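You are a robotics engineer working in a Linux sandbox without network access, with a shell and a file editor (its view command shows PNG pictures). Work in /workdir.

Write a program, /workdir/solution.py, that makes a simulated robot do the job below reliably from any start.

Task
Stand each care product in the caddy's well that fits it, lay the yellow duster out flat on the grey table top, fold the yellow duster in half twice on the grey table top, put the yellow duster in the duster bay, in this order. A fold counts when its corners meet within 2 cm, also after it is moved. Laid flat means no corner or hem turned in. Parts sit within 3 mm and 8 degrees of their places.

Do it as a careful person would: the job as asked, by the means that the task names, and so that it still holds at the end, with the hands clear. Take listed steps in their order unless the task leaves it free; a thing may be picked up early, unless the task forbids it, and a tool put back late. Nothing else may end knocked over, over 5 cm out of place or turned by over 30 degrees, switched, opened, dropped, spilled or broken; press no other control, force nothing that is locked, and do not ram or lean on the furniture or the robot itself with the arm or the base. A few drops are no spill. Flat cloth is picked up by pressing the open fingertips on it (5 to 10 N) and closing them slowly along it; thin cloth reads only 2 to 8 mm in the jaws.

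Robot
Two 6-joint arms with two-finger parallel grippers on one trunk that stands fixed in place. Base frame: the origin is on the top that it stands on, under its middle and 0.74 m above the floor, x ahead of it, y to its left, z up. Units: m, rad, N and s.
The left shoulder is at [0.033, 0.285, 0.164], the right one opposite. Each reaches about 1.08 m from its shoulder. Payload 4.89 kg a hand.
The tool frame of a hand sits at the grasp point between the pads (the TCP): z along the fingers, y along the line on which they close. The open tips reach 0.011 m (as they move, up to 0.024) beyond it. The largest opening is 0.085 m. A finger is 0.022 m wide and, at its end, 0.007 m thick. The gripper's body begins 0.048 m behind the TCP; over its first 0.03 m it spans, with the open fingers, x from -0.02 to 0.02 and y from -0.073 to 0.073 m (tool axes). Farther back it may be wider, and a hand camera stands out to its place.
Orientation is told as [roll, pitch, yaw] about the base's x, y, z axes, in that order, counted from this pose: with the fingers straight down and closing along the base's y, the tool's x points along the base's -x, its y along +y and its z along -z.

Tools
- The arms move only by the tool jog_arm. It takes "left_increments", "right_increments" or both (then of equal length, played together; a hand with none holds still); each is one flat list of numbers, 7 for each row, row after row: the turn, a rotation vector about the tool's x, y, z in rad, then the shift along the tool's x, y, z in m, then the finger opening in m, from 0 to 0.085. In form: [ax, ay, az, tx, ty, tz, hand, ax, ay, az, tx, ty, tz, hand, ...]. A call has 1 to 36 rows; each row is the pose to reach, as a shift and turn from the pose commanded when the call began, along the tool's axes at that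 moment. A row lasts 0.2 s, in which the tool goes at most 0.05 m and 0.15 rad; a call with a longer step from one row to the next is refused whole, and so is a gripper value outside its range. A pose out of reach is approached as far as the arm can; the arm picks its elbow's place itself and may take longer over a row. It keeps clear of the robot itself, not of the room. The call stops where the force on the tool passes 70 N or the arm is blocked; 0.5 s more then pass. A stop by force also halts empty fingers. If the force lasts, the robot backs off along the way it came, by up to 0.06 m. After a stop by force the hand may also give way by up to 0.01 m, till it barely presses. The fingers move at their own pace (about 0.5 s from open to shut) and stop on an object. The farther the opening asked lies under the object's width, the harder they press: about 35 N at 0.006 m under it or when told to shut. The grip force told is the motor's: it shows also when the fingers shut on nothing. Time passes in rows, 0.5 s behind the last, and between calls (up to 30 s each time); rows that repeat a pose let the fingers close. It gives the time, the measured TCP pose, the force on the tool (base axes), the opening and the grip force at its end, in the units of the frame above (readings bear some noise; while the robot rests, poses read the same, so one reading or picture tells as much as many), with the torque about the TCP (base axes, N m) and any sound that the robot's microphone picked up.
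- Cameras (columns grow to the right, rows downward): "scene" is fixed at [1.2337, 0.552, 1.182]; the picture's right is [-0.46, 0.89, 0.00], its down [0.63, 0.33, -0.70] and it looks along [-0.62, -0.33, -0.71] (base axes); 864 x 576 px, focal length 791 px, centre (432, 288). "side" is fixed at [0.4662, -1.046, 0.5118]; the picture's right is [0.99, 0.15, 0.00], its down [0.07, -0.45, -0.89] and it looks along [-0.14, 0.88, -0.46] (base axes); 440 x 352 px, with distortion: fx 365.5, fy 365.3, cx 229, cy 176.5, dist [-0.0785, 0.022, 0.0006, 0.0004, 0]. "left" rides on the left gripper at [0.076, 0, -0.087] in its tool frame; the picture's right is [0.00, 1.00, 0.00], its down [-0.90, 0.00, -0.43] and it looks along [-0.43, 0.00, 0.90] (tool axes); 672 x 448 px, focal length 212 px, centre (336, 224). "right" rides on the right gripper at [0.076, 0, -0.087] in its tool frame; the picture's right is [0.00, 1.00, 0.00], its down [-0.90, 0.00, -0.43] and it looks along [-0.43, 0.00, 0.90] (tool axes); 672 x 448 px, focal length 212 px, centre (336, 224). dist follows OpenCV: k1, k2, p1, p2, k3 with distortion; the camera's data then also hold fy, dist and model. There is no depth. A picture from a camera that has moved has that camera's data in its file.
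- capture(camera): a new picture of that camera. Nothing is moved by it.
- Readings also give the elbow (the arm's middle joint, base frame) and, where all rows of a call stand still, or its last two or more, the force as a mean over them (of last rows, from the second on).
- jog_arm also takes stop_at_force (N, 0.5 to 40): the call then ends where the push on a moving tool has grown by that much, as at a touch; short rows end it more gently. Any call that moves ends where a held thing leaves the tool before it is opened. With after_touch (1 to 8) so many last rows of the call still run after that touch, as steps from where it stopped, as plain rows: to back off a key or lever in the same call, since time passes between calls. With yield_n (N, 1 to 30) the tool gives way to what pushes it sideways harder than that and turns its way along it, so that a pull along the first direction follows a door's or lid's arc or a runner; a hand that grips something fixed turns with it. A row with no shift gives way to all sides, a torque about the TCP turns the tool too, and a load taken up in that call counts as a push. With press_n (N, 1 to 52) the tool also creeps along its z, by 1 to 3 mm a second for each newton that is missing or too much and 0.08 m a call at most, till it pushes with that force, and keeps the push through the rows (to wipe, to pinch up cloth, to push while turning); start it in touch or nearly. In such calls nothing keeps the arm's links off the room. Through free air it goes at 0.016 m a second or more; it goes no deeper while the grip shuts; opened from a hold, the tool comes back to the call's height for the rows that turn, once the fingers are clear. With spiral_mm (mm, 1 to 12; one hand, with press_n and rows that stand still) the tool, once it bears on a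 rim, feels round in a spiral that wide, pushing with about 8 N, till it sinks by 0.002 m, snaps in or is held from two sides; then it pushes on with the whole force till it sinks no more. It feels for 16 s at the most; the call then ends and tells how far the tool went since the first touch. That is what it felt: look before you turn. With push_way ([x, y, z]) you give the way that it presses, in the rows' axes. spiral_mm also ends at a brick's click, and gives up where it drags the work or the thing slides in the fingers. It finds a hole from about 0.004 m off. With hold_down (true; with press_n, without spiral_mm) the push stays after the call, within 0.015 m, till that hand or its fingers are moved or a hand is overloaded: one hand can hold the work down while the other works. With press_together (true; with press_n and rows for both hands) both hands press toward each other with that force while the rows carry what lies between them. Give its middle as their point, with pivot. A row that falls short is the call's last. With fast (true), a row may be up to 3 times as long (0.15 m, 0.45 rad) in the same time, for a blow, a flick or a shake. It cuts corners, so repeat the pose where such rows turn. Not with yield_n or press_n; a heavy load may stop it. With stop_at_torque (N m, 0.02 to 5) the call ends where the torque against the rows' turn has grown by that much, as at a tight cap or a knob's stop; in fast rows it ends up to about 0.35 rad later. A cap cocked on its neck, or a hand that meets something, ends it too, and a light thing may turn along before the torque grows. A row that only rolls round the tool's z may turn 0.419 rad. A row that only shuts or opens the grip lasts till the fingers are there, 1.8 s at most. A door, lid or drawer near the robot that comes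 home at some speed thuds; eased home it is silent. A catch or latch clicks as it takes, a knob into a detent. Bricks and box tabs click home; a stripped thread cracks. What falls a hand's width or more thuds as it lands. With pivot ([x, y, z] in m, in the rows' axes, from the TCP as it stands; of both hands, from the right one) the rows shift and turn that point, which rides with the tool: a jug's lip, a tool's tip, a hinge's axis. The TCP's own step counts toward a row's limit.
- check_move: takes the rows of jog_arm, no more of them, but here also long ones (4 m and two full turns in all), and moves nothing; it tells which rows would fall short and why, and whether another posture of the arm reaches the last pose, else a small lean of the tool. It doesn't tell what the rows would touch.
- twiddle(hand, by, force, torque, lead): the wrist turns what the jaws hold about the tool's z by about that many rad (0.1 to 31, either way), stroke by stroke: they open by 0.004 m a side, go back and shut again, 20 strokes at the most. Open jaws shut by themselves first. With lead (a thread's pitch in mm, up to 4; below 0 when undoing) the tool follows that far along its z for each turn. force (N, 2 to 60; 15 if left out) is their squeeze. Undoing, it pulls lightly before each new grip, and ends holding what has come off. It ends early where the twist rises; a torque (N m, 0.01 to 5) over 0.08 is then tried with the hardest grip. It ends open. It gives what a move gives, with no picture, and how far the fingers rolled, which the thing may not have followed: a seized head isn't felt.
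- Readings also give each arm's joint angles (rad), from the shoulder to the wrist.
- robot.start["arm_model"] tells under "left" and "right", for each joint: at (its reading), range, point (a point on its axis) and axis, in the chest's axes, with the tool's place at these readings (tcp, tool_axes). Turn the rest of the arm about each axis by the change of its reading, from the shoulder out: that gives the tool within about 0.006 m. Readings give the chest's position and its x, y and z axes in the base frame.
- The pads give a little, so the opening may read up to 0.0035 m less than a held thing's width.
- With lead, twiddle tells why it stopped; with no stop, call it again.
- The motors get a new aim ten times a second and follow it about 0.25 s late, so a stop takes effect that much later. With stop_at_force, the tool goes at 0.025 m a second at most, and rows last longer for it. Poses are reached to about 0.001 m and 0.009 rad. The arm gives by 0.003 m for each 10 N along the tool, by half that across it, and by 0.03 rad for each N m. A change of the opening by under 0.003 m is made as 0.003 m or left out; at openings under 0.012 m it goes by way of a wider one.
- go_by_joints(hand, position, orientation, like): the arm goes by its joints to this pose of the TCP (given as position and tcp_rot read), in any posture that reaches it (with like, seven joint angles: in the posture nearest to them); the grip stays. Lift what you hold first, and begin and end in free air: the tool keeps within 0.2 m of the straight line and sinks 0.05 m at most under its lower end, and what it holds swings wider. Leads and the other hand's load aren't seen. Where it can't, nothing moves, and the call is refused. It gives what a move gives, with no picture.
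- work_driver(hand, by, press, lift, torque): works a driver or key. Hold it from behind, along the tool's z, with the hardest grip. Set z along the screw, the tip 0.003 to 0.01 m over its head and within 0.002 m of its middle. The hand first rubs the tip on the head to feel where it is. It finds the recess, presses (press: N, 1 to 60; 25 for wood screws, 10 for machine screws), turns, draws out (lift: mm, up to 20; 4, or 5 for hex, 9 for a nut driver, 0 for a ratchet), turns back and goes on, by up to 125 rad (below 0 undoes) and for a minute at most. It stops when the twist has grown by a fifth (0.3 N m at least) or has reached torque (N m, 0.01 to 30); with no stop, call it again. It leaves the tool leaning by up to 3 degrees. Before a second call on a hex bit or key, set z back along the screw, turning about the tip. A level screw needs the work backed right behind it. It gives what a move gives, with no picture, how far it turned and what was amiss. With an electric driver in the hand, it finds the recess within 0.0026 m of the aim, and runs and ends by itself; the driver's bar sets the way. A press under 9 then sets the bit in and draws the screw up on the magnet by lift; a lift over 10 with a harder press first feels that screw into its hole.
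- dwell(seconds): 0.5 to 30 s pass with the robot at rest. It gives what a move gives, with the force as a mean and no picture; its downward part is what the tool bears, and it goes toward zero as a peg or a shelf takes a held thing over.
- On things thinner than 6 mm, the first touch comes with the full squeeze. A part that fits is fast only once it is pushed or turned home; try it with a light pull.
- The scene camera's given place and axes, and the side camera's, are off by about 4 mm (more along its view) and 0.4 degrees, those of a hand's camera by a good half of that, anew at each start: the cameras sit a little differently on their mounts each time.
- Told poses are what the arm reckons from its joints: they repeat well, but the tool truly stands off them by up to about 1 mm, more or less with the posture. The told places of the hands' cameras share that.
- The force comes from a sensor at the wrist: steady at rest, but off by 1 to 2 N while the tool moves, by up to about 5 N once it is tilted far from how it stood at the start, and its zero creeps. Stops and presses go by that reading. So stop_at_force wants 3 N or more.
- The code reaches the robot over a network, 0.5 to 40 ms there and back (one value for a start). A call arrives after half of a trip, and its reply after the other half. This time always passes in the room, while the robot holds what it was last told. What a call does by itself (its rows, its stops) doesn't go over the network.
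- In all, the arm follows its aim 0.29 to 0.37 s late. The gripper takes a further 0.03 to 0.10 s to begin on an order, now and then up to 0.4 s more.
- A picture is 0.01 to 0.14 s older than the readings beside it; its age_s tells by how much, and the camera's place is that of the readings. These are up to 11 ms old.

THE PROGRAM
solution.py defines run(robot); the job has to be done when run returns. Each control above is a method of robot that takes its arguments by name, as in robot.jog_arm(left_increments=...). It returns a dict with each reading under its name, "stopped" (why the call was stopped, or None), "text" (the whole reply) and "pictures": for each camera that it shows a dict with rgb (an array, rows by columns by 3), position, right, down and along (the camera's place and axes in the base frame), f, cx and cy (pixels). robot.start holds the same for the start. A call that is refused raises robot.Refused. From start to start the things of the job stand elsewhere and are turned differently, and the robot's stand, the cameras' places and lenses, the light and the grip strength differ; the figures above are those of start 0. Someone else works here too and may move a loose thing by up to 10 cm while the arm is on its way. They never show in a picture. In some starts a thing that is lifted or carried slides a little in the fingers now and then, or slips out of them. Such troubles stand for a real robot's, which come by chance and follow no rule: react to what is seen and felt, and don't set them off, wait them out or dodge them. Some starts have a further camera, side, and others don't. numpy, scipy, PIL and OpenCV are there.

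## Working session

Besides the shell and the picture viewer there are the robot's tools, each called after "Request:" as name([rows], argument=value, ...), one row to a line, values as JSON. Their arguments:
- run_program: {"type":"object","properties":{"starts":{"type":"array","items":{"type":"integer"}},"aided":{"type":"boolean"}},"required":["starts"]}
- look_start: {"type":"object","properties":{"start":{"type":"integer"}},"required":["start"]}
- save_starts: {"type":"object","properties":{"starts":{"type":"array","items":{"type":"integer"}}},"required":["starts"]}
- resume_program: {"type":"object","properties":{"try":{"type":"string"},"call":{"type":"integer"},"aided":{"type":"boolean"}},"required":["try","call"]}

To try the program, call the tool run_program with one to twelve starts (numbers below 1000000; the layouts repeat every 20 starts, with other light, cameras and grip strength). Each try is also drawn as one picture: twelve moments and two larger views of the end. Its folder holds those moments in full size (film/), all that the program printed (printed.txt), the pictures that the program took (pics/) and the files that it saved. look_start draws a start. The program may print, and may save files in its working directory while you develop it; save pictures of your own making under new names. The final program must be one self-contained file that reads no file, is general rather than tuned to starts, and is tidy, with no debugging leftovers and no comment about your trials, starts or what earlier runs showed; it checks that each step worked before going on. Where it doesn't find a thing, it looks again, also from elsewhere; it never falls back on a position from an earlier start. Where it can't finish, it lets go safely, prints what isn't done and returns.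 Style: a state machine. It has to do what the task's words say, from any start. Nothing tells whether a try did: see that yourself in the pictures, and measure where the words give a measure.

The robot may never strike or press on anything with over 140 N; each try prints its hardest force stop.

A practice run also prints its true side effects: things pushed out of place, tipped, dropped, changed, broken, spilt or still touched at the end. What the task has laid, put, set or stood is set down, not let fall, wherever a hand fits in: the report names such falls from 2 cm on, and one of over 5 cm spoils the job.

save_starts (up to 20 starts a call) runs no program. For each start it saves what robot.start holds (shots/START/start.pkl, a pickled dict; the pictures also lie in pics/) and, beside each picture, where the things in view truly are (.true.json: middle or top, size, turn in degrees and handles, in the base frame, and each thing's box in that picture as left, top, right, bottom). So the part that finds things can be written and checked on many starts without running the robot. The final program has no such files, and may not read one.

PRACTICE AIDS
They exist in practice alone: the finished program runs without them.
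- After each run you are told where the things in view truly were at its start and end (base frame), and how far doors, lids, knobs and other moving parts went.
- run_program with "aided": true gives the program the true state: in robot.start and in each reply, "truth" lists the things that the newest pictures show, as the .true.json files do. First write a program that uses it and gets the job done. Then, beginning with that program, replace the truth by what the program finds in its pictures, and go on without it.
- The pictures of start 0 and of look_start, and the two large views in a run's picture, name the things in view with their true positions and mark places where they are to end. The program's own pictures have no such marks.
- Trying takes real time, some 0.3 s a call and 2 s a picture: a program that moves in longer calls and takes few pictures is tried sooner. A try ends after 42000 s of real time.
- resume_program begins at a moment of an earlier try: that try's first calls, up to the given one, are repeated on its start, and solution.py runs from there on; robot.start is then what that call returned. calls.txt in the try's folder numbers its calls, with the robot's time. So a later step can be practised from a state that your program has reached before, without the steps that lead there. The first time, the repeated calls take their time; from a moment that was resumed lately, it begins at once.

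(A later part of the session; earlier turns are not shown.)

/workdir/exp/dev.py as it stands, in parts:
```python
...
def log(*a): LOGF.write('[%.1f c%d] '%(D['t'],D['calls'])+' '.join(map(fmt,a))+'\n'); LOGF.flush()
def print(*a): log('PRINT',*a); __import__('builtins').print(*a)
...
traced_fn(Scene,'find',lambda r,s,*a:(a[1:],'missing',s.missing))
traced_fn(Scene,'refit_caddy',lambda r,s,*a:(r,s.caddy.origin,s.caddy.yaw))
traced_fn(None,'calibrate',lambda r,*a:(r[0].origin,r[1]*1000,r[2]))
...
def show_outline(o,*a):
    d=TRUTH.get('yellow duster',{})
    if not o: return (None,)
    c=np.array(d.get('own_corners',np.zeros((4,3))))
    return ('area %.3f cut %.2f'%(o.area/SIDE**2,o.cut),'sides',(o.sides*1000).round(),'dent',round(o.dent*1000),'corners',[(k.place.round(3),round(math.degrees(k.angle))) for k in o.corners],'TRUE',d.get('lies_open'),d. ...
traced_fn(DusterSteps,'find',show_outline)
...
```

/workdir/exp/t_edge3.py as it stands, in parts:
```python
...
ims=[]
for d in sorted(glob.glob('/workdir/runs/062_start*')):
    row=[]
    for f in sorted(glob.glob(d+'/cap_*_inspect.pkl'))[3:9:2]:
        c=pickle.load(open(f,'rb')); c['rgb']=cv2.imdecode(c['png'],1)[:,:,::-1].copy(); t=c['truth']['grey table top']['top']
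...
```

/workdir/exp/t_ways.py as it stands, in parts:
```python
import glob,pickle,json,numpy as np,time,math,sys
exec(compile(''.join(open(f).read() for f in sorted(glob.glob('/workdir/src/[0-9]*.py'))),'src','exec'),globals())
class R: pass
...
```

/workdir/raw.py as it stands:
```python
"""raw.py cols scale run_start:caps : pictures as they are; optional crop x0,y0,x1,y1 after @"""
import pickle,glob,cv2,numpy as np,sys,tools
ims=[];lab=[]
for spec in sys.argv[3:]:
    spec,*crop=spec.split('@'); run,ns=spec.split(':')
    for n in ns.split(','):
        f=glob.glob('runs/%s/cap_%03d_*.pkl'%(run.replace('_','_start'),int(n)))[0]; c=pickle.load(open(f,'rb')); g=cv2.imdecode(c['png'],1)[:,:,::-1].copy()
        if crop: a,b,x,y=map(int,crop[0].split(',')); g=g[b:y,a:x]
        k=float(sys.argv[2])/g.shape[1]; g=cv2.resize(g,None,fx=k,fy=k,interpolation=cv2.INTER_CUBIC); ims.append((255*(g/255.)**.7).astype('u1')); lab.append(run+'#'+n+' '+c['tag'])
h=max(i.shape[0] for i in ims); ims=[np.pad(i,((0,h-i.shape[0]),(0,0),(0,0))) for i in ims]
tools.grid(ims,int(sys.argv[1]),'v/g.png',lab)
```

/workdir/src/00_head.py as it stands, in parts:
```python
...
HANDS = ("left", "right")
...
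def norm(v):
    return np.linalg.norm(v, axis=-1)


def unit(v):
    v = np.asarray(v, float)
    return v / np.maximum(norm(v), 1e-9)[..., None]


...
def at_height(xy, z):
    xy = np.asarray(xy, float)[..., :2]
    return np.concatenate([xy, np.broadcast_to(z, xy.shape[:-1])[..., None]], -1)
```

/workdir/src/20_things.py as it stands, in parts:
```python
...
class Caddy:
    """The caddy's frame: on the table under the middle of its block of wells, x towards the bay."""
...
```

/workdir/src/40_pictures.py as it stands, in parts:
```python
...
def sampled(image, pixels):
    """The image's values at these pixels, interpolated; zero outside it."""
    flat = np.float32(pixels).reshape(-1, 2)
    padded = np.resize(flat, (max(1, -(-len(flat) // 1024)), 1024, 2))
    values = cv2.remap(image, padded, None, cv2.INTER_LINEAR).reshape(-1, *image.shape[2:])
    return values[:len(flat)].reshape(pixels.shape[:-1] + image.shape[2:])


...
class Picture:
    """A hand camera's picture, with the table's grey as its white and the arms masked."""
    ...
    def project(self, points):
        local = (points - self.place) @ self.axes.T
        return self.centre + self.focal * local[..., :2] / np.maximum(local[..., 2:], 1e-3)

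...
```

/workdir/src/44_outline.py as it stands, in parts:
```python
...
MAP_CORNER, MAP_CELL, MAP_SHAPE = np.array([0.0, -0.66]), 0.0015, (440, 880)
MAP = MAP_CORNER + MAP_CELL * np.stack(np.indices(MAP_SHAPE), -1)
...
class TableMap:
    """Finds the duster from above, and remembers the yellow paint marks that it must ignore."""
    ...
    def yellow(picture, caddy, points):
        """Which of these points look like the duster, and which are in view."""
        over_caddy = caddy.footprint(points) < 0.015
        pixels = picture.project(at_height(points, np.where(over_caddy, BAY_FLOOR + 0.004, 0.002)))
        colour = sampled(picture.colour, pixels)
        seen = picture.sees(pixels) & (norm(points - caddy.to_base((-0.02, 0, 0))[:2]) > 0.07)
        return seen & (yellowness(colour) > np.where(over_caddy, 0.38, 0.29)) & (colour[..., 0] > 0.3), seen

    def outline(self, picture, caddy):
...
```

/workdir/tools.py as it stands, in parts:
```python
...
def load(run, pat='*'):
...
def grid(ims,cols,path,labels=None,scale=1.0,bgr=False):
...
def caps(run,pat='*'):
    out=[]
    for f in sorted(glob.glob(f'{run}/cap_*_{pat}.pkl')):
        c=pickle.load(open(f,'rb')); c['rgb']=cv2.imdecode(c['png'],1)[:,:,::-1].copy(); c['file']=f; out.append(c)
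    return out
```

View /workdir/v/g.png

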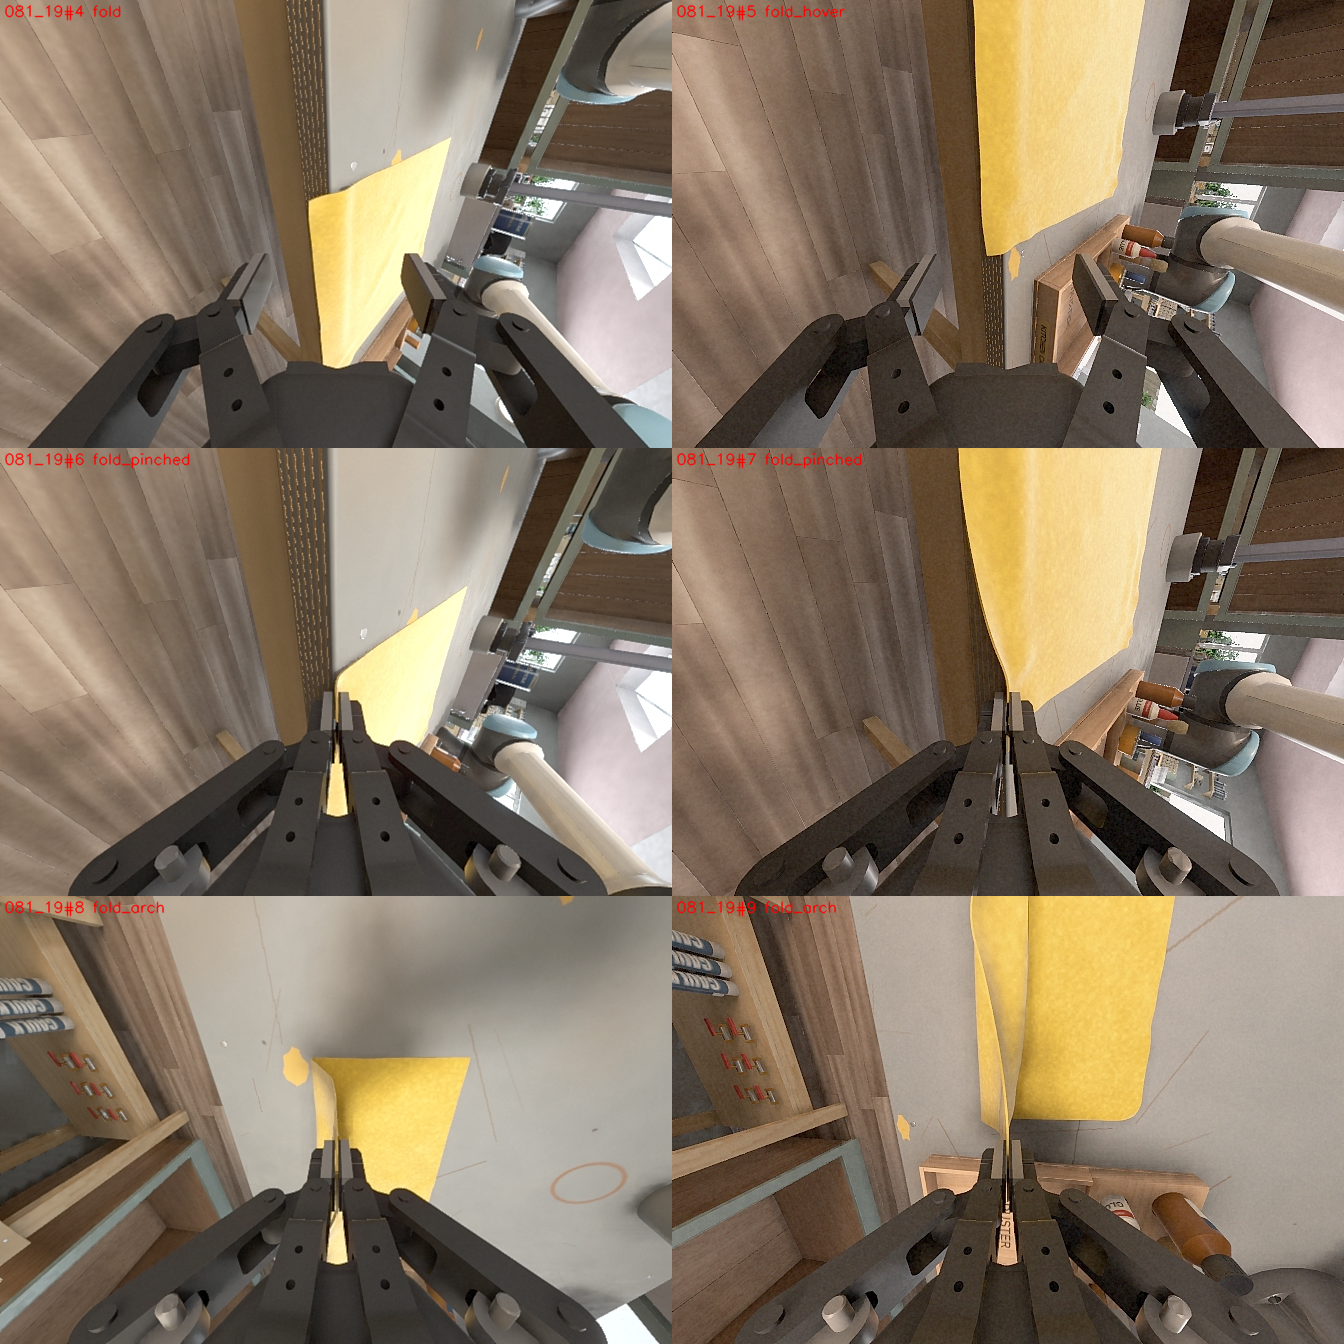

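```bash
cd /workdir && ls runs/081_start19/*.pkl | xargs -n1 basename | tr '\n' ' '; python3 raw.py 3 560 081_19:17,18,19,21,22,27,30,31,32,33 ; sed -n '/STATE STOW/,$p' runs/081_start19/log.txt | cut -c1-260
```

```text
cap_001_inspect.pkl cap_002_slide.pkl cap_003_inspect.pkl cap_004_fold.pkl cap_005_fold_hover.pkl cap_006_fold_pinched.pkl cap_007_fold_pinched.pkl cap_008_fold_arch.pkl cap_009_fold_arch.pkl cap_010_fold_laid.pkl cap_011_fold_laid.pkl cap_012_fold_released.pkl cap_013_fold_released.pkl cap_014_inspect.pkl cap_015_slide.pkl cap_016_inspect.pkl cap_017_fold.pkl cap_018_fold_hover.pkl cap_019_fold_pinched.pkl cap_020_fold_pinched.pkl cap_021_fold_arch.pkl cap_022_fold_arch.pkl cap_023_fold_laid.pkl cap_024_fold_laid.pkl cap_025_fold_released.pkl cap_026_fold_released.pkl cap_027_inspect.pkl cap_028_slide.pkl cap_029_inspect.pkl cap_030_stow.pkl cap_031_stow_pinched.pkl cap_032_stow_laid.pkl cap_033_inspect.pkl cap_034_inspect_end.pkl cap_035_inspect_end.pkl [415.9 c65] STATE STOW
[415.9 c65]   best_plan 0.1s [[left, [0.6055, 0.0186], [-1.0, 0.0056], -0.35, [0.6218, 0.0269, 0.0219, -1.3087, -0.2283, -0.8809], [0.4329, 0.4087, 0.0406, 0.1087, -0.3337, -0.3181]]]
[421.3 c66]   jog 14   l [0.6927, 0.0258, 0.0779, -1.311, -0.23, -0.883] w 0.0522 F [0.1, -2.0, -2.4] r [0.5009, -0.4999, 0.4004, -0.005, 0.012, 0.009] w 0.0851 F [-0.3, 0.8, -0.3]
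[421.3 c67]   cap 30 left stow
[421.3 c67]   changed 0.0s 0.0976
[422.9 c68]   jog 3   l [0.6338, 0.0253, 0.0263, -1.311, -0.23, -0.885] w 0.0522 F [1.3, -3.0, -2.2]
[431.1 c69]   jog 12   l [0.6235, 0.0267, 0.0213, -1.311, -0.23, -0.883] w 0.0078 F [4.6, -3.1, -1.1]
[431.1 c70]   cap 31 left stow_pinched
[431.1 c70] RESULT stow 2 pinched w [7.8] [[12, 1, 0], [10, 2, -1], [10, 2, -1], [10, 2, 0]]
[433.5 c71]   jog 8   l [0.588, 0.0962, 0.0798, -0.731, -0.314, -0.489] w 0.0015 F [-0.4, -0.5, 0.1]
[440.2 c72]   jog 30   l [0.4341, 0.4091, 0.0398, 0.108, -0.333, -0.326] w 0.0019 F [-0.7, -0.2, 6.0]
[440.2 c73]   cap 32 left stow_laid
[440.2 c73] RESULT stow 2 laid w [1.9] [[351, 261, 7], [343, 277, 23], [344, 254, 14], [341, 268, 7]]
[442.7 c74]   jog 4   l [0.4344, 0.4099, 0.0399, 0.108, -0.332, -0.325] w 0.0196 F [-0.5, 1.2, 1.4]
[444.0 c75]   jog 3   l [0.407, 0.4308, 0.1104, 0.108, -0.333, -0.324] w 0.0196 F [-0.8, 1.0, 1.3]
[444.0 c75] STATE INSPECT
[445.5 c76]   jog 4   l [0.4624, 0.379, 0.2276, -0.002, 0.004, 0.003] w 0.0851 F [0.0, 0.3, -0.4] r [0.5008, -0.5001, 0.4004, -0.005, 0.012, 0.009] w 0.0851 F [0.0, 0.6, -0.1]
[445.5 c77]   cap 33 left inspect
[445.5 c77]   find 0.6s area 0.280 cut 0.00 sides [170.0, 167.0, 168.0, 168.0] dent 9 corners [[[0.344, 0.25], 97], [[0.501, 0.23], 85], [[0.521, 0.397], 99], [[0.36, 0.417], 100]] TRUE 0.27 0.036 [[0.35, 0.263, 0.007], [0.343, 0.278, 0.025], [0.343, 0.255, 0.
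[445.5 c77] FOLDED? 2 True gap 25 sides [170.0, 167.0, 168.0, 168.0] dent 9 top 0.036 [[350, 263, 7], [343, 278, 25], [343, 255, 16], [341, 270, 7]]
[445.5 c78]   cap 34 scene inspect_end
[445.5 c79]   cap 35 side inspect_end
[445.5 c79]   best_plan 0.1s None
[445.5 c79] PAT None
```

View /workdir/v/g.png

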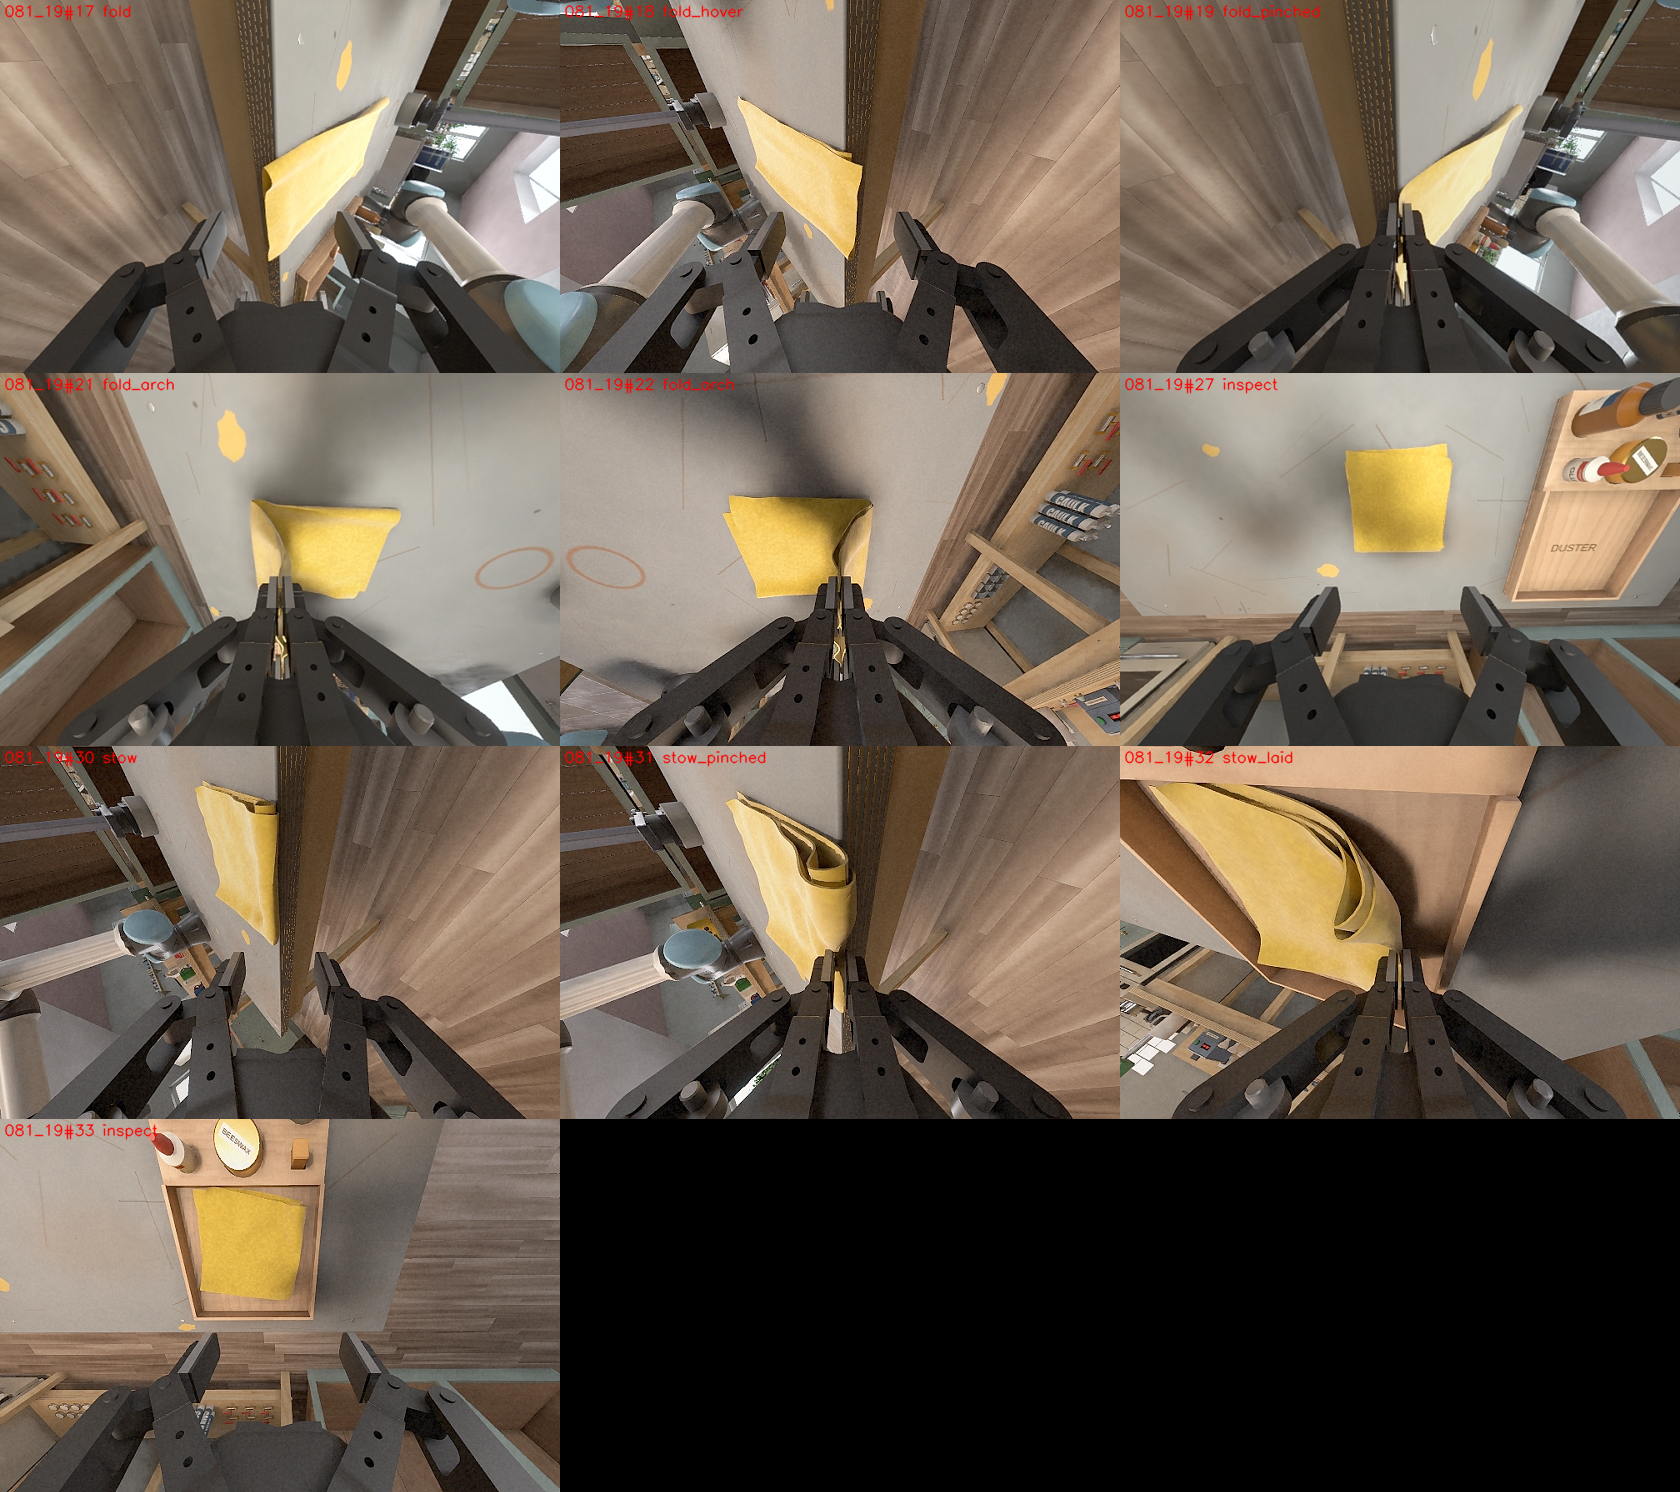

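```bash
cd /workdir && ls exp/*.py | tr '\n' ' '; cat exp/t_f1.py | head -30; cat tools.py | head -60
```

```text
exp/base0.py exp/c1.py exp/c2.py exp/cdev.py exp/d62.py exp/dev.py exp/e1.py exp/e2.py exp/e3.py exp/ed.py exp/f1.py exp/f2.py exp/foldlog.py exp/m1.py exp/m2.py exp/mk_states.py exp/mock.py exp/mock2.py exp/res.py exp/story.py exp/stow2.py exp/t_b18.py exp/t_cadgeo.py exp/t_cal.py exp/t_cloth.py exp/t_col.py exp/t_edge.py exp/t_edge2.py exp/t_edge3.py exp/t_elbow.py exp/t_f1.py exp/t_f2.py exp/t_find.py exp/t_fitpairs.py exp/t_flat.py exp/t_fo.py exp/t_front.py exp/t_gap.py exp/t_held.py exp/t_held2.py exp/t_held3.py exp/t_heldlog.py exp/t_hue.py exp/t_lean.py exp/t_lying.py exp/t_notch.py exp/t_pairs.py exp/t_plan.py exp/t_policy.py exp/t_prof.py exp/t_review.py exp/t_route.py exp/t_short.py exp/t_slides.py exp/t_st.py exp/t_stow.py exp/t_two.py exp/t_ways.py exp/t_x5.py exp/v8.py exp/x1.py exp/x10.py exp/x11.py exp/x12.py exp/x13.py exp/x14.py exp/x15.py exp/x16.py exp/x17.py exp/x18.py exp/x19.py exp/x2.py exp/x20.py exp/x21.py exp/x22.py exp/x3.py exp/x4.py exp/x5.py exp/x6.py exp/x7.py exp/x8.py exp/x9.py exp/xlib.py exec(open('/workdir/exp/t_ways.py').read().split("for k in map")[0])
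for k in map(int,sys.argv[1:]):
    r=R(); r.start=pickle.load(open(f'/workdir/shots/{k}/start.pkl','rb')); H=Hands(r)
    T={t['name']:t for f in glob.glob(f'/workdir/shots/{k}/**/*.true.json',recursive=True) for t in json.load(open(f))['things']}
    top=np.array(T['grey table top']['top'][:2]) if 'grey table top' in T else np.array(T['oak caddy']['centre'][:2])-(.135,.33)
    sc=Scene(H); sc.table=np.array([top-TABLE_SIZE/2,top+TABLE_SIZE/2]); sc.caddy=Caddy(at_height(top+(0.03,0.33),0.),0.); sc.seated=list(KINDS); H.choose_parking(sc.things())
    d=DusterSteps(H,sc); d.folds=0; F=sc.table[1,0]; print(k,'left',round(d.space.left,3),'front',F)
    for LAST_BOW in (.45,.3,.15,0):
        print('  bow',LAST_BOW,end='')
        for y in d.space.middle[1]+np.array([0.02,0,-.03,-.06,-.09]):
            d.outline=rect((F+.02-.163,y),(.326,.326)); print('   %.2f'%y,show(d.fold)[0].split('|')[0],end='')
        print()
import pickle, glob, json, cv2, numpy as np, os, sys
def load(run, pat='*'):
    out=[]
    for f in sorted(glob.glob(f'{run}/pics/{pat}.json')):
        if 'true' in f: continue
        c=json.load(open(f))
        for k in ('position','right','down','along'): c[k]=np.array(c[k])
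        c['rgb']=cv2.imread(f[:-5]+'.png')[:,:,::-1].copy(); c['name']=os.path.basename(f)[:-5]
        out.append(c)
    return out
def grid(ims,cols,path,labels=None,scale=1.0,bgr=False):
    ims=[(i if i.ndim==3 else cv2.cvtColor(i.astype('u1'),cv2.COLOR_GRAY2BGR)) for i in ims]
    ims=[np.ascontiguousarray(i if bgr else i[:,:,::-1]).copy() for i in ims]
    if scale!=1: ims=[cv2.resize(i,None,fx=scale,fy=scale,interpolation=cv2.INTER_AREA if scale<1 else cv2.INTER_CUBIC) for i in ims]
    h=max(i.shape[0] for i in ims); w=max(i.shape[1] for i in ims)
    rows=(len(ims)+cols-1)//cols
    G=np.zeros((rows*h,cols*w,3),'u1')
    for k,i in enumerate(ims):
        if labels: cv2.putText(i,str(labels[k]),(4,16),0,.5,(0,0,255),1,cv2.LINE_AA)
        G[k//cols*h:k//cols*h+i.shape[0],k%cols*w:k%cols*w+i.shape[1]]=i
    cv2.imwrite(path,G)
if __name__=='__main__':
    run=sorted(glob.glob('runs/'+sys.argv[1]+'*'))[0]
    sel=sys.argv[2] if len(sys.argv)>2 else '*'
    cs=[c for s in sel.split(',') for c in load(run,s)]
    cs=[c for c in cs if not c['name'].startswith('000') or sel!='*']
    cs.sort(key=lambda c:c['name'])
    sc=float(sys.argv[3]) if len(sys.argv)>3 else 1; cols=int(sys.argv[4]) if len(sys.argv)>4 else 3
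    ims=[c['rgb'] if c['rgb'].shape[1]==672 else cv2.resize(c['rgb'],(672,448),interpolation=cv2.INTER_AREA) for c in cs]
    grid(ims,cols,'v/g.png',[c['name'] for c in cs],sc)
def proj(c,P):
    Q=np.asarray(P,float)-c['position']; z=Q@c['along']
    return np.stack([c['cx']+c['f']*(Q@c['right'])/z-.5,c['cy']+c['f']*(Q@c['down'])/z-.5],-1)
def rect(c,x0,x1,y0,y1,z,res):
    X,Y=np.meshgrid(np.arange(x0,x1,res),np.arange(y0,y1,res),indexing='ij')
    uv=proj(c,np.stack([X,Y,0*X+z],-1)).astype('f4')
    return cv2.remap(c['rgb'],uv[...,0],uv[...,1],cv2.INTER_CUBIC)
def caps(run,pat='*'):
    out=[]
    for f in sorted(glob.glob(f'{run}/cap_*_{pat}.pkl')):
        c=pickle.load(open(f,'rb')); c['rgb']=cv2.imdecode(c['png'],1)[:,:,::-1].copy(); c['file']=f; out.append(c)
    return out
```

```bash
cd /workdir && cat > exp/t_tip.py <<'E'
import sys,glob,pickle,subprocess
exec(''.join(open(f).read() for f in sorted(glob.glob('/workdir/src/[0-9]*.py'))))
import tools
def caddy_of(run):
    L=open(run+'/log.txt').read().splitlines()
    t=[l for l in L if 'refit_caddy' in l]
    if not t: return caddy_of('runs/062_'+run.split('_')[1])
    t=t[-1].split('s ',1)[1].split(' ',1)[1]; return Caddy(np.array(eval(t[:t.index(']')+1])),float(t.split()[-1]))
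def pic(c): return Picture(c,c['arms'],c['mount'])
def tip(o,guess,u,v,lo,hi,slope):
    axes=np.array([u,v])
    for _ in range(2):
        local=np.linalg.solve(axes.T,(o.points-guess).T).T
        lines=[]
        for a,b in (local.T,local.T[::-1]):
            near=(a>lo)&(a<hi)&(np.abs(b)<np.minimum(0.025,a+0.004))
            if near.sum()<6: return None
            s,c=np.polyfit(a[near],b[near],1); s2=s*slope; c+=(s-s2)*a[near].mean(); lines.append((s2,c))
        (s1,c1),(s2,c2)=lines
        guess=guess+np.linalg.solve([[-s1,1],[1,-s2]],[c1,c2])@axes
    return guess
if __name__=='__main__':
    import os
    if os.path.exists('/tmp/flats.pkl'): S=pickle.load(open('/tmp/flats.pkl','rb'))
    else:
        S=[]
        for run in sorted(glob.glob('runs/06[0-9]_*')+glob.glob('runs/07[0-9]_*')+glob.glob('runs/08[0-9]_*')):
            for f in sorted(glob.glob(run+'/cap_*_inspect.pkl')):
                c=pickle.load(open(f,'rb')); d=c['truth'].get('yellow duster',{})
                if d.get('lies_open',0)<0.975 or c['cam'] not in HANDS: continue
                c['rgb']=cv2.imdecode(c['png'],1)[:,:,::-1].copy()
                try: o=TableMap().outline(pic(c),caddy_of(run))
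                except Exception as e: print(f,e); continue
                if o.cut<0.01: S.append((f,o,np.array(d['own_corners'])))
        pickle.dump(S,open('/tmp/flats.pkl','wb'))
    print(len(S))
    def ev(name,fn):
        E=[]
        for f,o,tc in S:
            fr=o.frame
            for i in range(4):
                u,v=unit(fr[(i+1)%4]-fr[i]),unit(fr[i-1]-fr[i]); t=tc[np.argmin(norm(tc[:,:2]-fr[i]))]
                if abs(t[2]-.001)>0.004: continue
                p=fn(o,fr[i],u,v)
                if p is None: continue
                E.append([(p-t[:2])@-u,(p-t[:2])@-v])
        E=np.array(E).ravel()*1000; print(name,len(E),'mean out %.1f sd %.2f'%(E.mean(),E.std()),np.percentile(E,[1,5,50,95,99]).round(1))
    ev('frame',lambda o,g,u,v:g)
    ev('corners',lambda o,g,u,v:min((k.place for k in o.corners),key=lambda p:norm(p-g)))
    for lo,hi in ((.006,.03),(.008,.04),(.01,.05),(.012,.06),(.012,.08)):
        for sl in (0,.5,1): ev('%g %g %g'%(lo,hi,sl),lambda o,g,u,v:tip(o,g,u,v,lo,hi,sl))
E
time PYTHONPATH=$PYTHONPATH:/workdir python3 exp/t_tip.py
```

```text
88
frame 556 mean out 2.6 sd 7.46 [-5.2 -3.6  0.9 16.5 34.8]
corners 556 mean out 1.3 sd 5.88 [-5.6 -3.1  0.4  9.5 33.3]
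0.006 0.03 0 556 mean out 2.3 sd 6.03 [-2.8 -2.2  0.9 15.2 29.3]
0.006 0.03 0.5 556 mean out 2.0 sd 5.33 [-2.6 -2.1  0.6 15.7 24.7]
0.006 0.03 1 554 mean out 1.5 sd 4.86 [-3.4 -2.1  0.5 12.5 23.5]
0.008 0.04 0 556 mean out 2.4 sd 6.16 [-2.9 -2.4  0.9 15.2 30.1]
0.008 0.04 0.5 556 mean out 2.2 sd 5.76 [-3.  -2.1  0.7 16.8 26. ]
0.008 0.04 1 554 mean out 1.9 sd 5.61 [-5.2 -2.1  0.7 14.1 27.4]
0.01 0.05 0 556 mean out 2.5 sd 6.40 [-3.3 -2.7  0.9 15.8 30.4]
0.01 0.05 0.5 556 mean out 2.4 sd 6.05 [-2.9 -2.2  0.8 16.9 27.4]
0.01 0.05 1 556 mean out 2.2 sd 6.38 [-7.1 -2.2  0.7 15.8 31.1]
0.012 0.06 0 556 mean out 2.6 sd 6.63 [-3.7 -2.8  0.8 16.3 31.6]
0.012 0.06 0.5 556 mean out 2.5 sd 6.22 [-3.  -2.3  1.  16.2 27.9]
0.012 0.06 1 556 mean out 2.4 sd 6.43 [-6.4 -2.3  0.8 16.  31. ]
0.012 0.08 0 556 mean out 2.6 sd 6.83 [-4.3 -3.   0.8 16.6 32.1]
0.012 0.08 0.5 556 mean out 2.5 sd 6.32 [-3.1 -2.5  0.9 16.3 29.3]
0.012 0.08 1 556 mean out 2.5 sd 6.36 [-4.4 -2.4  1.  16.1 29.6]
real	0m41.003s
user	0m36.930s
sys	0m1.863s
```

```bash
cd /workdir && sed -i 's/    print(len(S))/    S=[s for s in S if s[1].dent<0.01 and s[1].sides.min()>SIDE-.003]; print(len(S))/' exp/t_tip.py && PYTHONPATH=$PYTHONPATH:/workdir python3 exp/t_tip.py
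```

```text
44
frame 270 mean out 0.5 sd 2.98 [-4.8 -3.6  0.1  5.5  7.7]
corners 270 mean out 0.1 sd 1.77 [-3.9 -3.1  0.3  2.8  4.6]
0.006 0.03 0 270 mean out 0.8 sd 2.16 [-2.6 -2.2  0.7  4.   7.9]
0.006 0.03 0.5 270 mean out 0.6 sd 1.76 [-2.5 -2.2  0.4  3.2  5. ]
0.006 0.03 1 270 mean out 0.4 sd 1.85 [-3.  -2.4  0.5  3.2  5.2]
0.008 0.04 0 270 mean out 0.8 sd 2.36 [-2.8 -2.5  0.6  4.5  8.3]
0.008 0.04 0.5 270 mean out 0.7 sd 1.98 [-2.7 -2.1  0.5  3.8  7.1]
0.008 0.04 1 270 mean out 0.6 sd 1.98 [-3.  -2.   0.7  3.3  6.3]
0.01 0.05 0 270 mean out 0.8 sd 2.51 [-3.3 -2.9  0.6  5.   7.2]
0.01 0.05 0.5 270 mean out 0.8 sd 2.22 [-2.8 -2.2  0.6  4.1  8.6]
0.01 0.05 1 270 mean out 0.7 sd 2.34 [-4.3 -2.1  0.6  4.   7.6]
0.012 0.06 0 270 mean out 0.8 sd 2.65 [-3.9 -3.3  0.6  5.2  7.8]
0.012 0.06 0.5 270 mean out 0.9 sd 2.37 [-3.  -2.3  0.7  4.1  8.8]
0.012 0.06 1 270 mean out 0.8 sd 2.64 [-5.7 -2.2  0.5  4.7  8.1]
0.012 0.08 0 270 mean out 0.8 sd 2.73 [-4.5 -3.3  0.4  5.2  7.4]
0.012 0.08 0.5 270 mean out 0.9 sd 2.47 [-3.  -2.6  0.7  4.7  8.5]
0.012 0.08 1 270 mean out 1.0 sd 2.50 [-3.9 -2.5  0.9  4.5  8.8]
```

```bash
cd /workdir && cat > exp/t_arch.py <<'E'
exec(open('/workdir/exp/t_tip.py').read().split("if __name__")[0])
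ims=[];lab=[]
for run in sys.argv[1:]:
    run='runs/'+run.replace('_','_start'); cad=caddy_of(run)
    for c in tools.caps(run,'fold_arch')+tools.caps(run,'fold')+tools.caps(run,'fold_hover'):
        p=pic(c); o=TableMap().outline(p,cad); tc=np.array(c['truth']['yellow duster']['own_corners'])
        print(c['file'][-24:],c['cam'],[((k.place*1000).round().tolist(),round(math.degrees(k.angle))) for k in o.corners],'true',(tc*1000).round().tolist())
        g=sampled(c['rgb'],p.project(at_height(MAP,0.002))); y,seen=TableMap.yellow(p,cad,MAP); g[~seen]//=2
        g=cv2.resize(g,None,fx=2,fy=2,interpolation=cv2.INTER_CUBIC); px=lambda q:tuple((2*(q[:2]-MAP_CORNER)/MAP_CELL+.5)[::-1].round().astype(int).tolist())
        for q in o.points[::2]: cv2.circle(g,px(q),0,(0,0,255),-1)
        for k in o.corners: cv2.circle(g,px(k.place),4,(255,0,0),1)
        for q in tc: cv2.drawMarker(g,px(q),(0,160,0),0,8)
        ims.append(g[320:880,580:1180]); lab.append(c['file'][-24:])
tools.grid(ims,4,'v/g.png',lab,0.8)
E
PYTHONPATH=$PYTHONPATH:/workdir python3 exp/t_arch.py 081_19
```

```text
19/cap_008_fold_arch.pkl right [([306.0, -170.0], 87), ([468.0, -165.0], 89), ([467.0, -36.0], 29), ([417.0, -43.0], 162), ([403.0, -20.0], 152), ([372.0, 3.0], 131), ([301.0, 35.0], 44)] true [[306.0, -169.0, 1.0], [299.0, 152.0, 1.0], [420.0, 167.0, 139.0], [418.0, -154.0, 156.0]]
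19/cap_009_fold_arch.pkl left [([303.0, -37.0], 98), ([477.0, -52.0], 77), ([473.0, 166.0], 120), ([443.0, 186.0], 71), ([298.0, 148.0], 92)] true [[306.0, -169.0, 1.0], [299.0, 152.0, 1.0], [420.0, 167.0, 139.0], [418.0, -154.0, 156.0]]
19/cap_021_fold_arch.pkl right [([290.0, -80.0], 80), ([475.0, -90.0], 83), ([470.0, 74.0], 19), ([391.0, 75.0], 121), ([325.0, 85.0], 134), ([301.0, 75.0], 128), ([289.0, 53.0], 138)] true [[289.0, 59.0, 1.0], [412.0, 70.0, 131.0], [409.0, 66.0, 148.0], [303.0, 79.0, 1.0]]
19/cap_022_fold_arch.pkl left [([288.0, -96.0], 81), ([385.0, -104.0], 112), ([406.0, -74.0], 160), ([437.0, -49.0], 147), ([473.0, 70.0], 96), ([306.0, 78.0], 116), ([289.0, 51.0], 141)] true [[289.0, 59.0, 1.0], [412.0, 70.0, 131.0], [409.0, 66.0, 148.0], [303.0, 79.0, 1.0]]
start19/cap_004_fold.pkl right [([443.0, -156.0], 42), ([490.0, -173.0], 143), ([613.0, -170.0], 130), ([633.0, -264.0], 35), ([654.0, -260.0], 44), ([658.0, -4.0], 147), ([577.0, 120.0], 22), ([559.0, 2.0], 21), ([528.0, -47.0], 174), ([509.0, -54.0], 131), ([454.0, -119.0], 120), ([470.0, -138.0], 113)] true [[294.0, -161.0, 1.0], [298.0, 158.0, 1.0], [615.0, 164.0, -8.0], [621.0, -161.0, -4.0]]
start19/cap_017_fold.pkl right [([395.0, 21.0], 18), ([499.0, -14.0], 119), ([498.0, -58.0], 84), ([442.0, -77.0], 22), ([624.0, -92.0], 88), ([632.0, -190.0], 36), ([653.0, -188.0], 39), ([658.0, 11.0], 167), ([640.0, 172.0], 75), ([628.0, 181.0], 48), ([611.0, 80.0], 178), ([586.0, 79.0], 159), ([456.0, 54.0], 25)] true [[284.0, 57.0, 1.0], [607.0, 69.0, -3.0], [624.0, 64.0, 1.0], [299.0, 78.0, 1.0]]
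9/cap_005_fold_hover.pkl left [([356.0, 58.0], 29), ([370.0, 81.0], 130), ([388.0, 55.0], 114), ([404.0, 40.0], 66), ([400.0, 27.0], 167), ([408.0, 16.0], 144), ([414.0, -2.0], 149), ([434.0, -6.0], 143), ([470.0, 7.0], 58), ([442.0, -27.0], 170), ([427.0, -52.0], 81), ([436.0, -71.0], 41), ([624.0, -5.0], 114), ([632.0, -0.0], 43), ([656.0, 8.0], 67), ([660.0, 242.0], 132), ([630.0, 276.0], 42), ([622.0, 158.0], 113), ([586.0, 196.0], 12), ([426.0, 154.0], 165), ([410.0, 154.0], 175), ([361.0, 156.0], 12), ([369.0, 138.0], 126), ([332.0, 111.0], 106)] true [[294.0, -161.0, 1.0], [298.0, 158.0, 1.0], [615.0, 164.0, -8.0], [621.0, -161.0, -4.0]]
9/cap_018_fold_hover.pkl left [([238.0, -111.0], 41), ([620.0, -96.0], 94), ([627.0, 63.0], 98), ([605.0, 70.0], 139), ([466.0, 54.0], 13), ([395.0, 25.0], 20), ([490.0, -2.0], 115), ([500.0, -38.0], 109), ([451.0, -52.0], 177), ([376.0, -56.0], 174), ([306.0, -59.0], 136)] true [[284.0, 57.0, 1.0], [607.0, 69.0, -3.0], [624.0, 64.0, 1.0], [299.0, 78.0, 1.0]]
```

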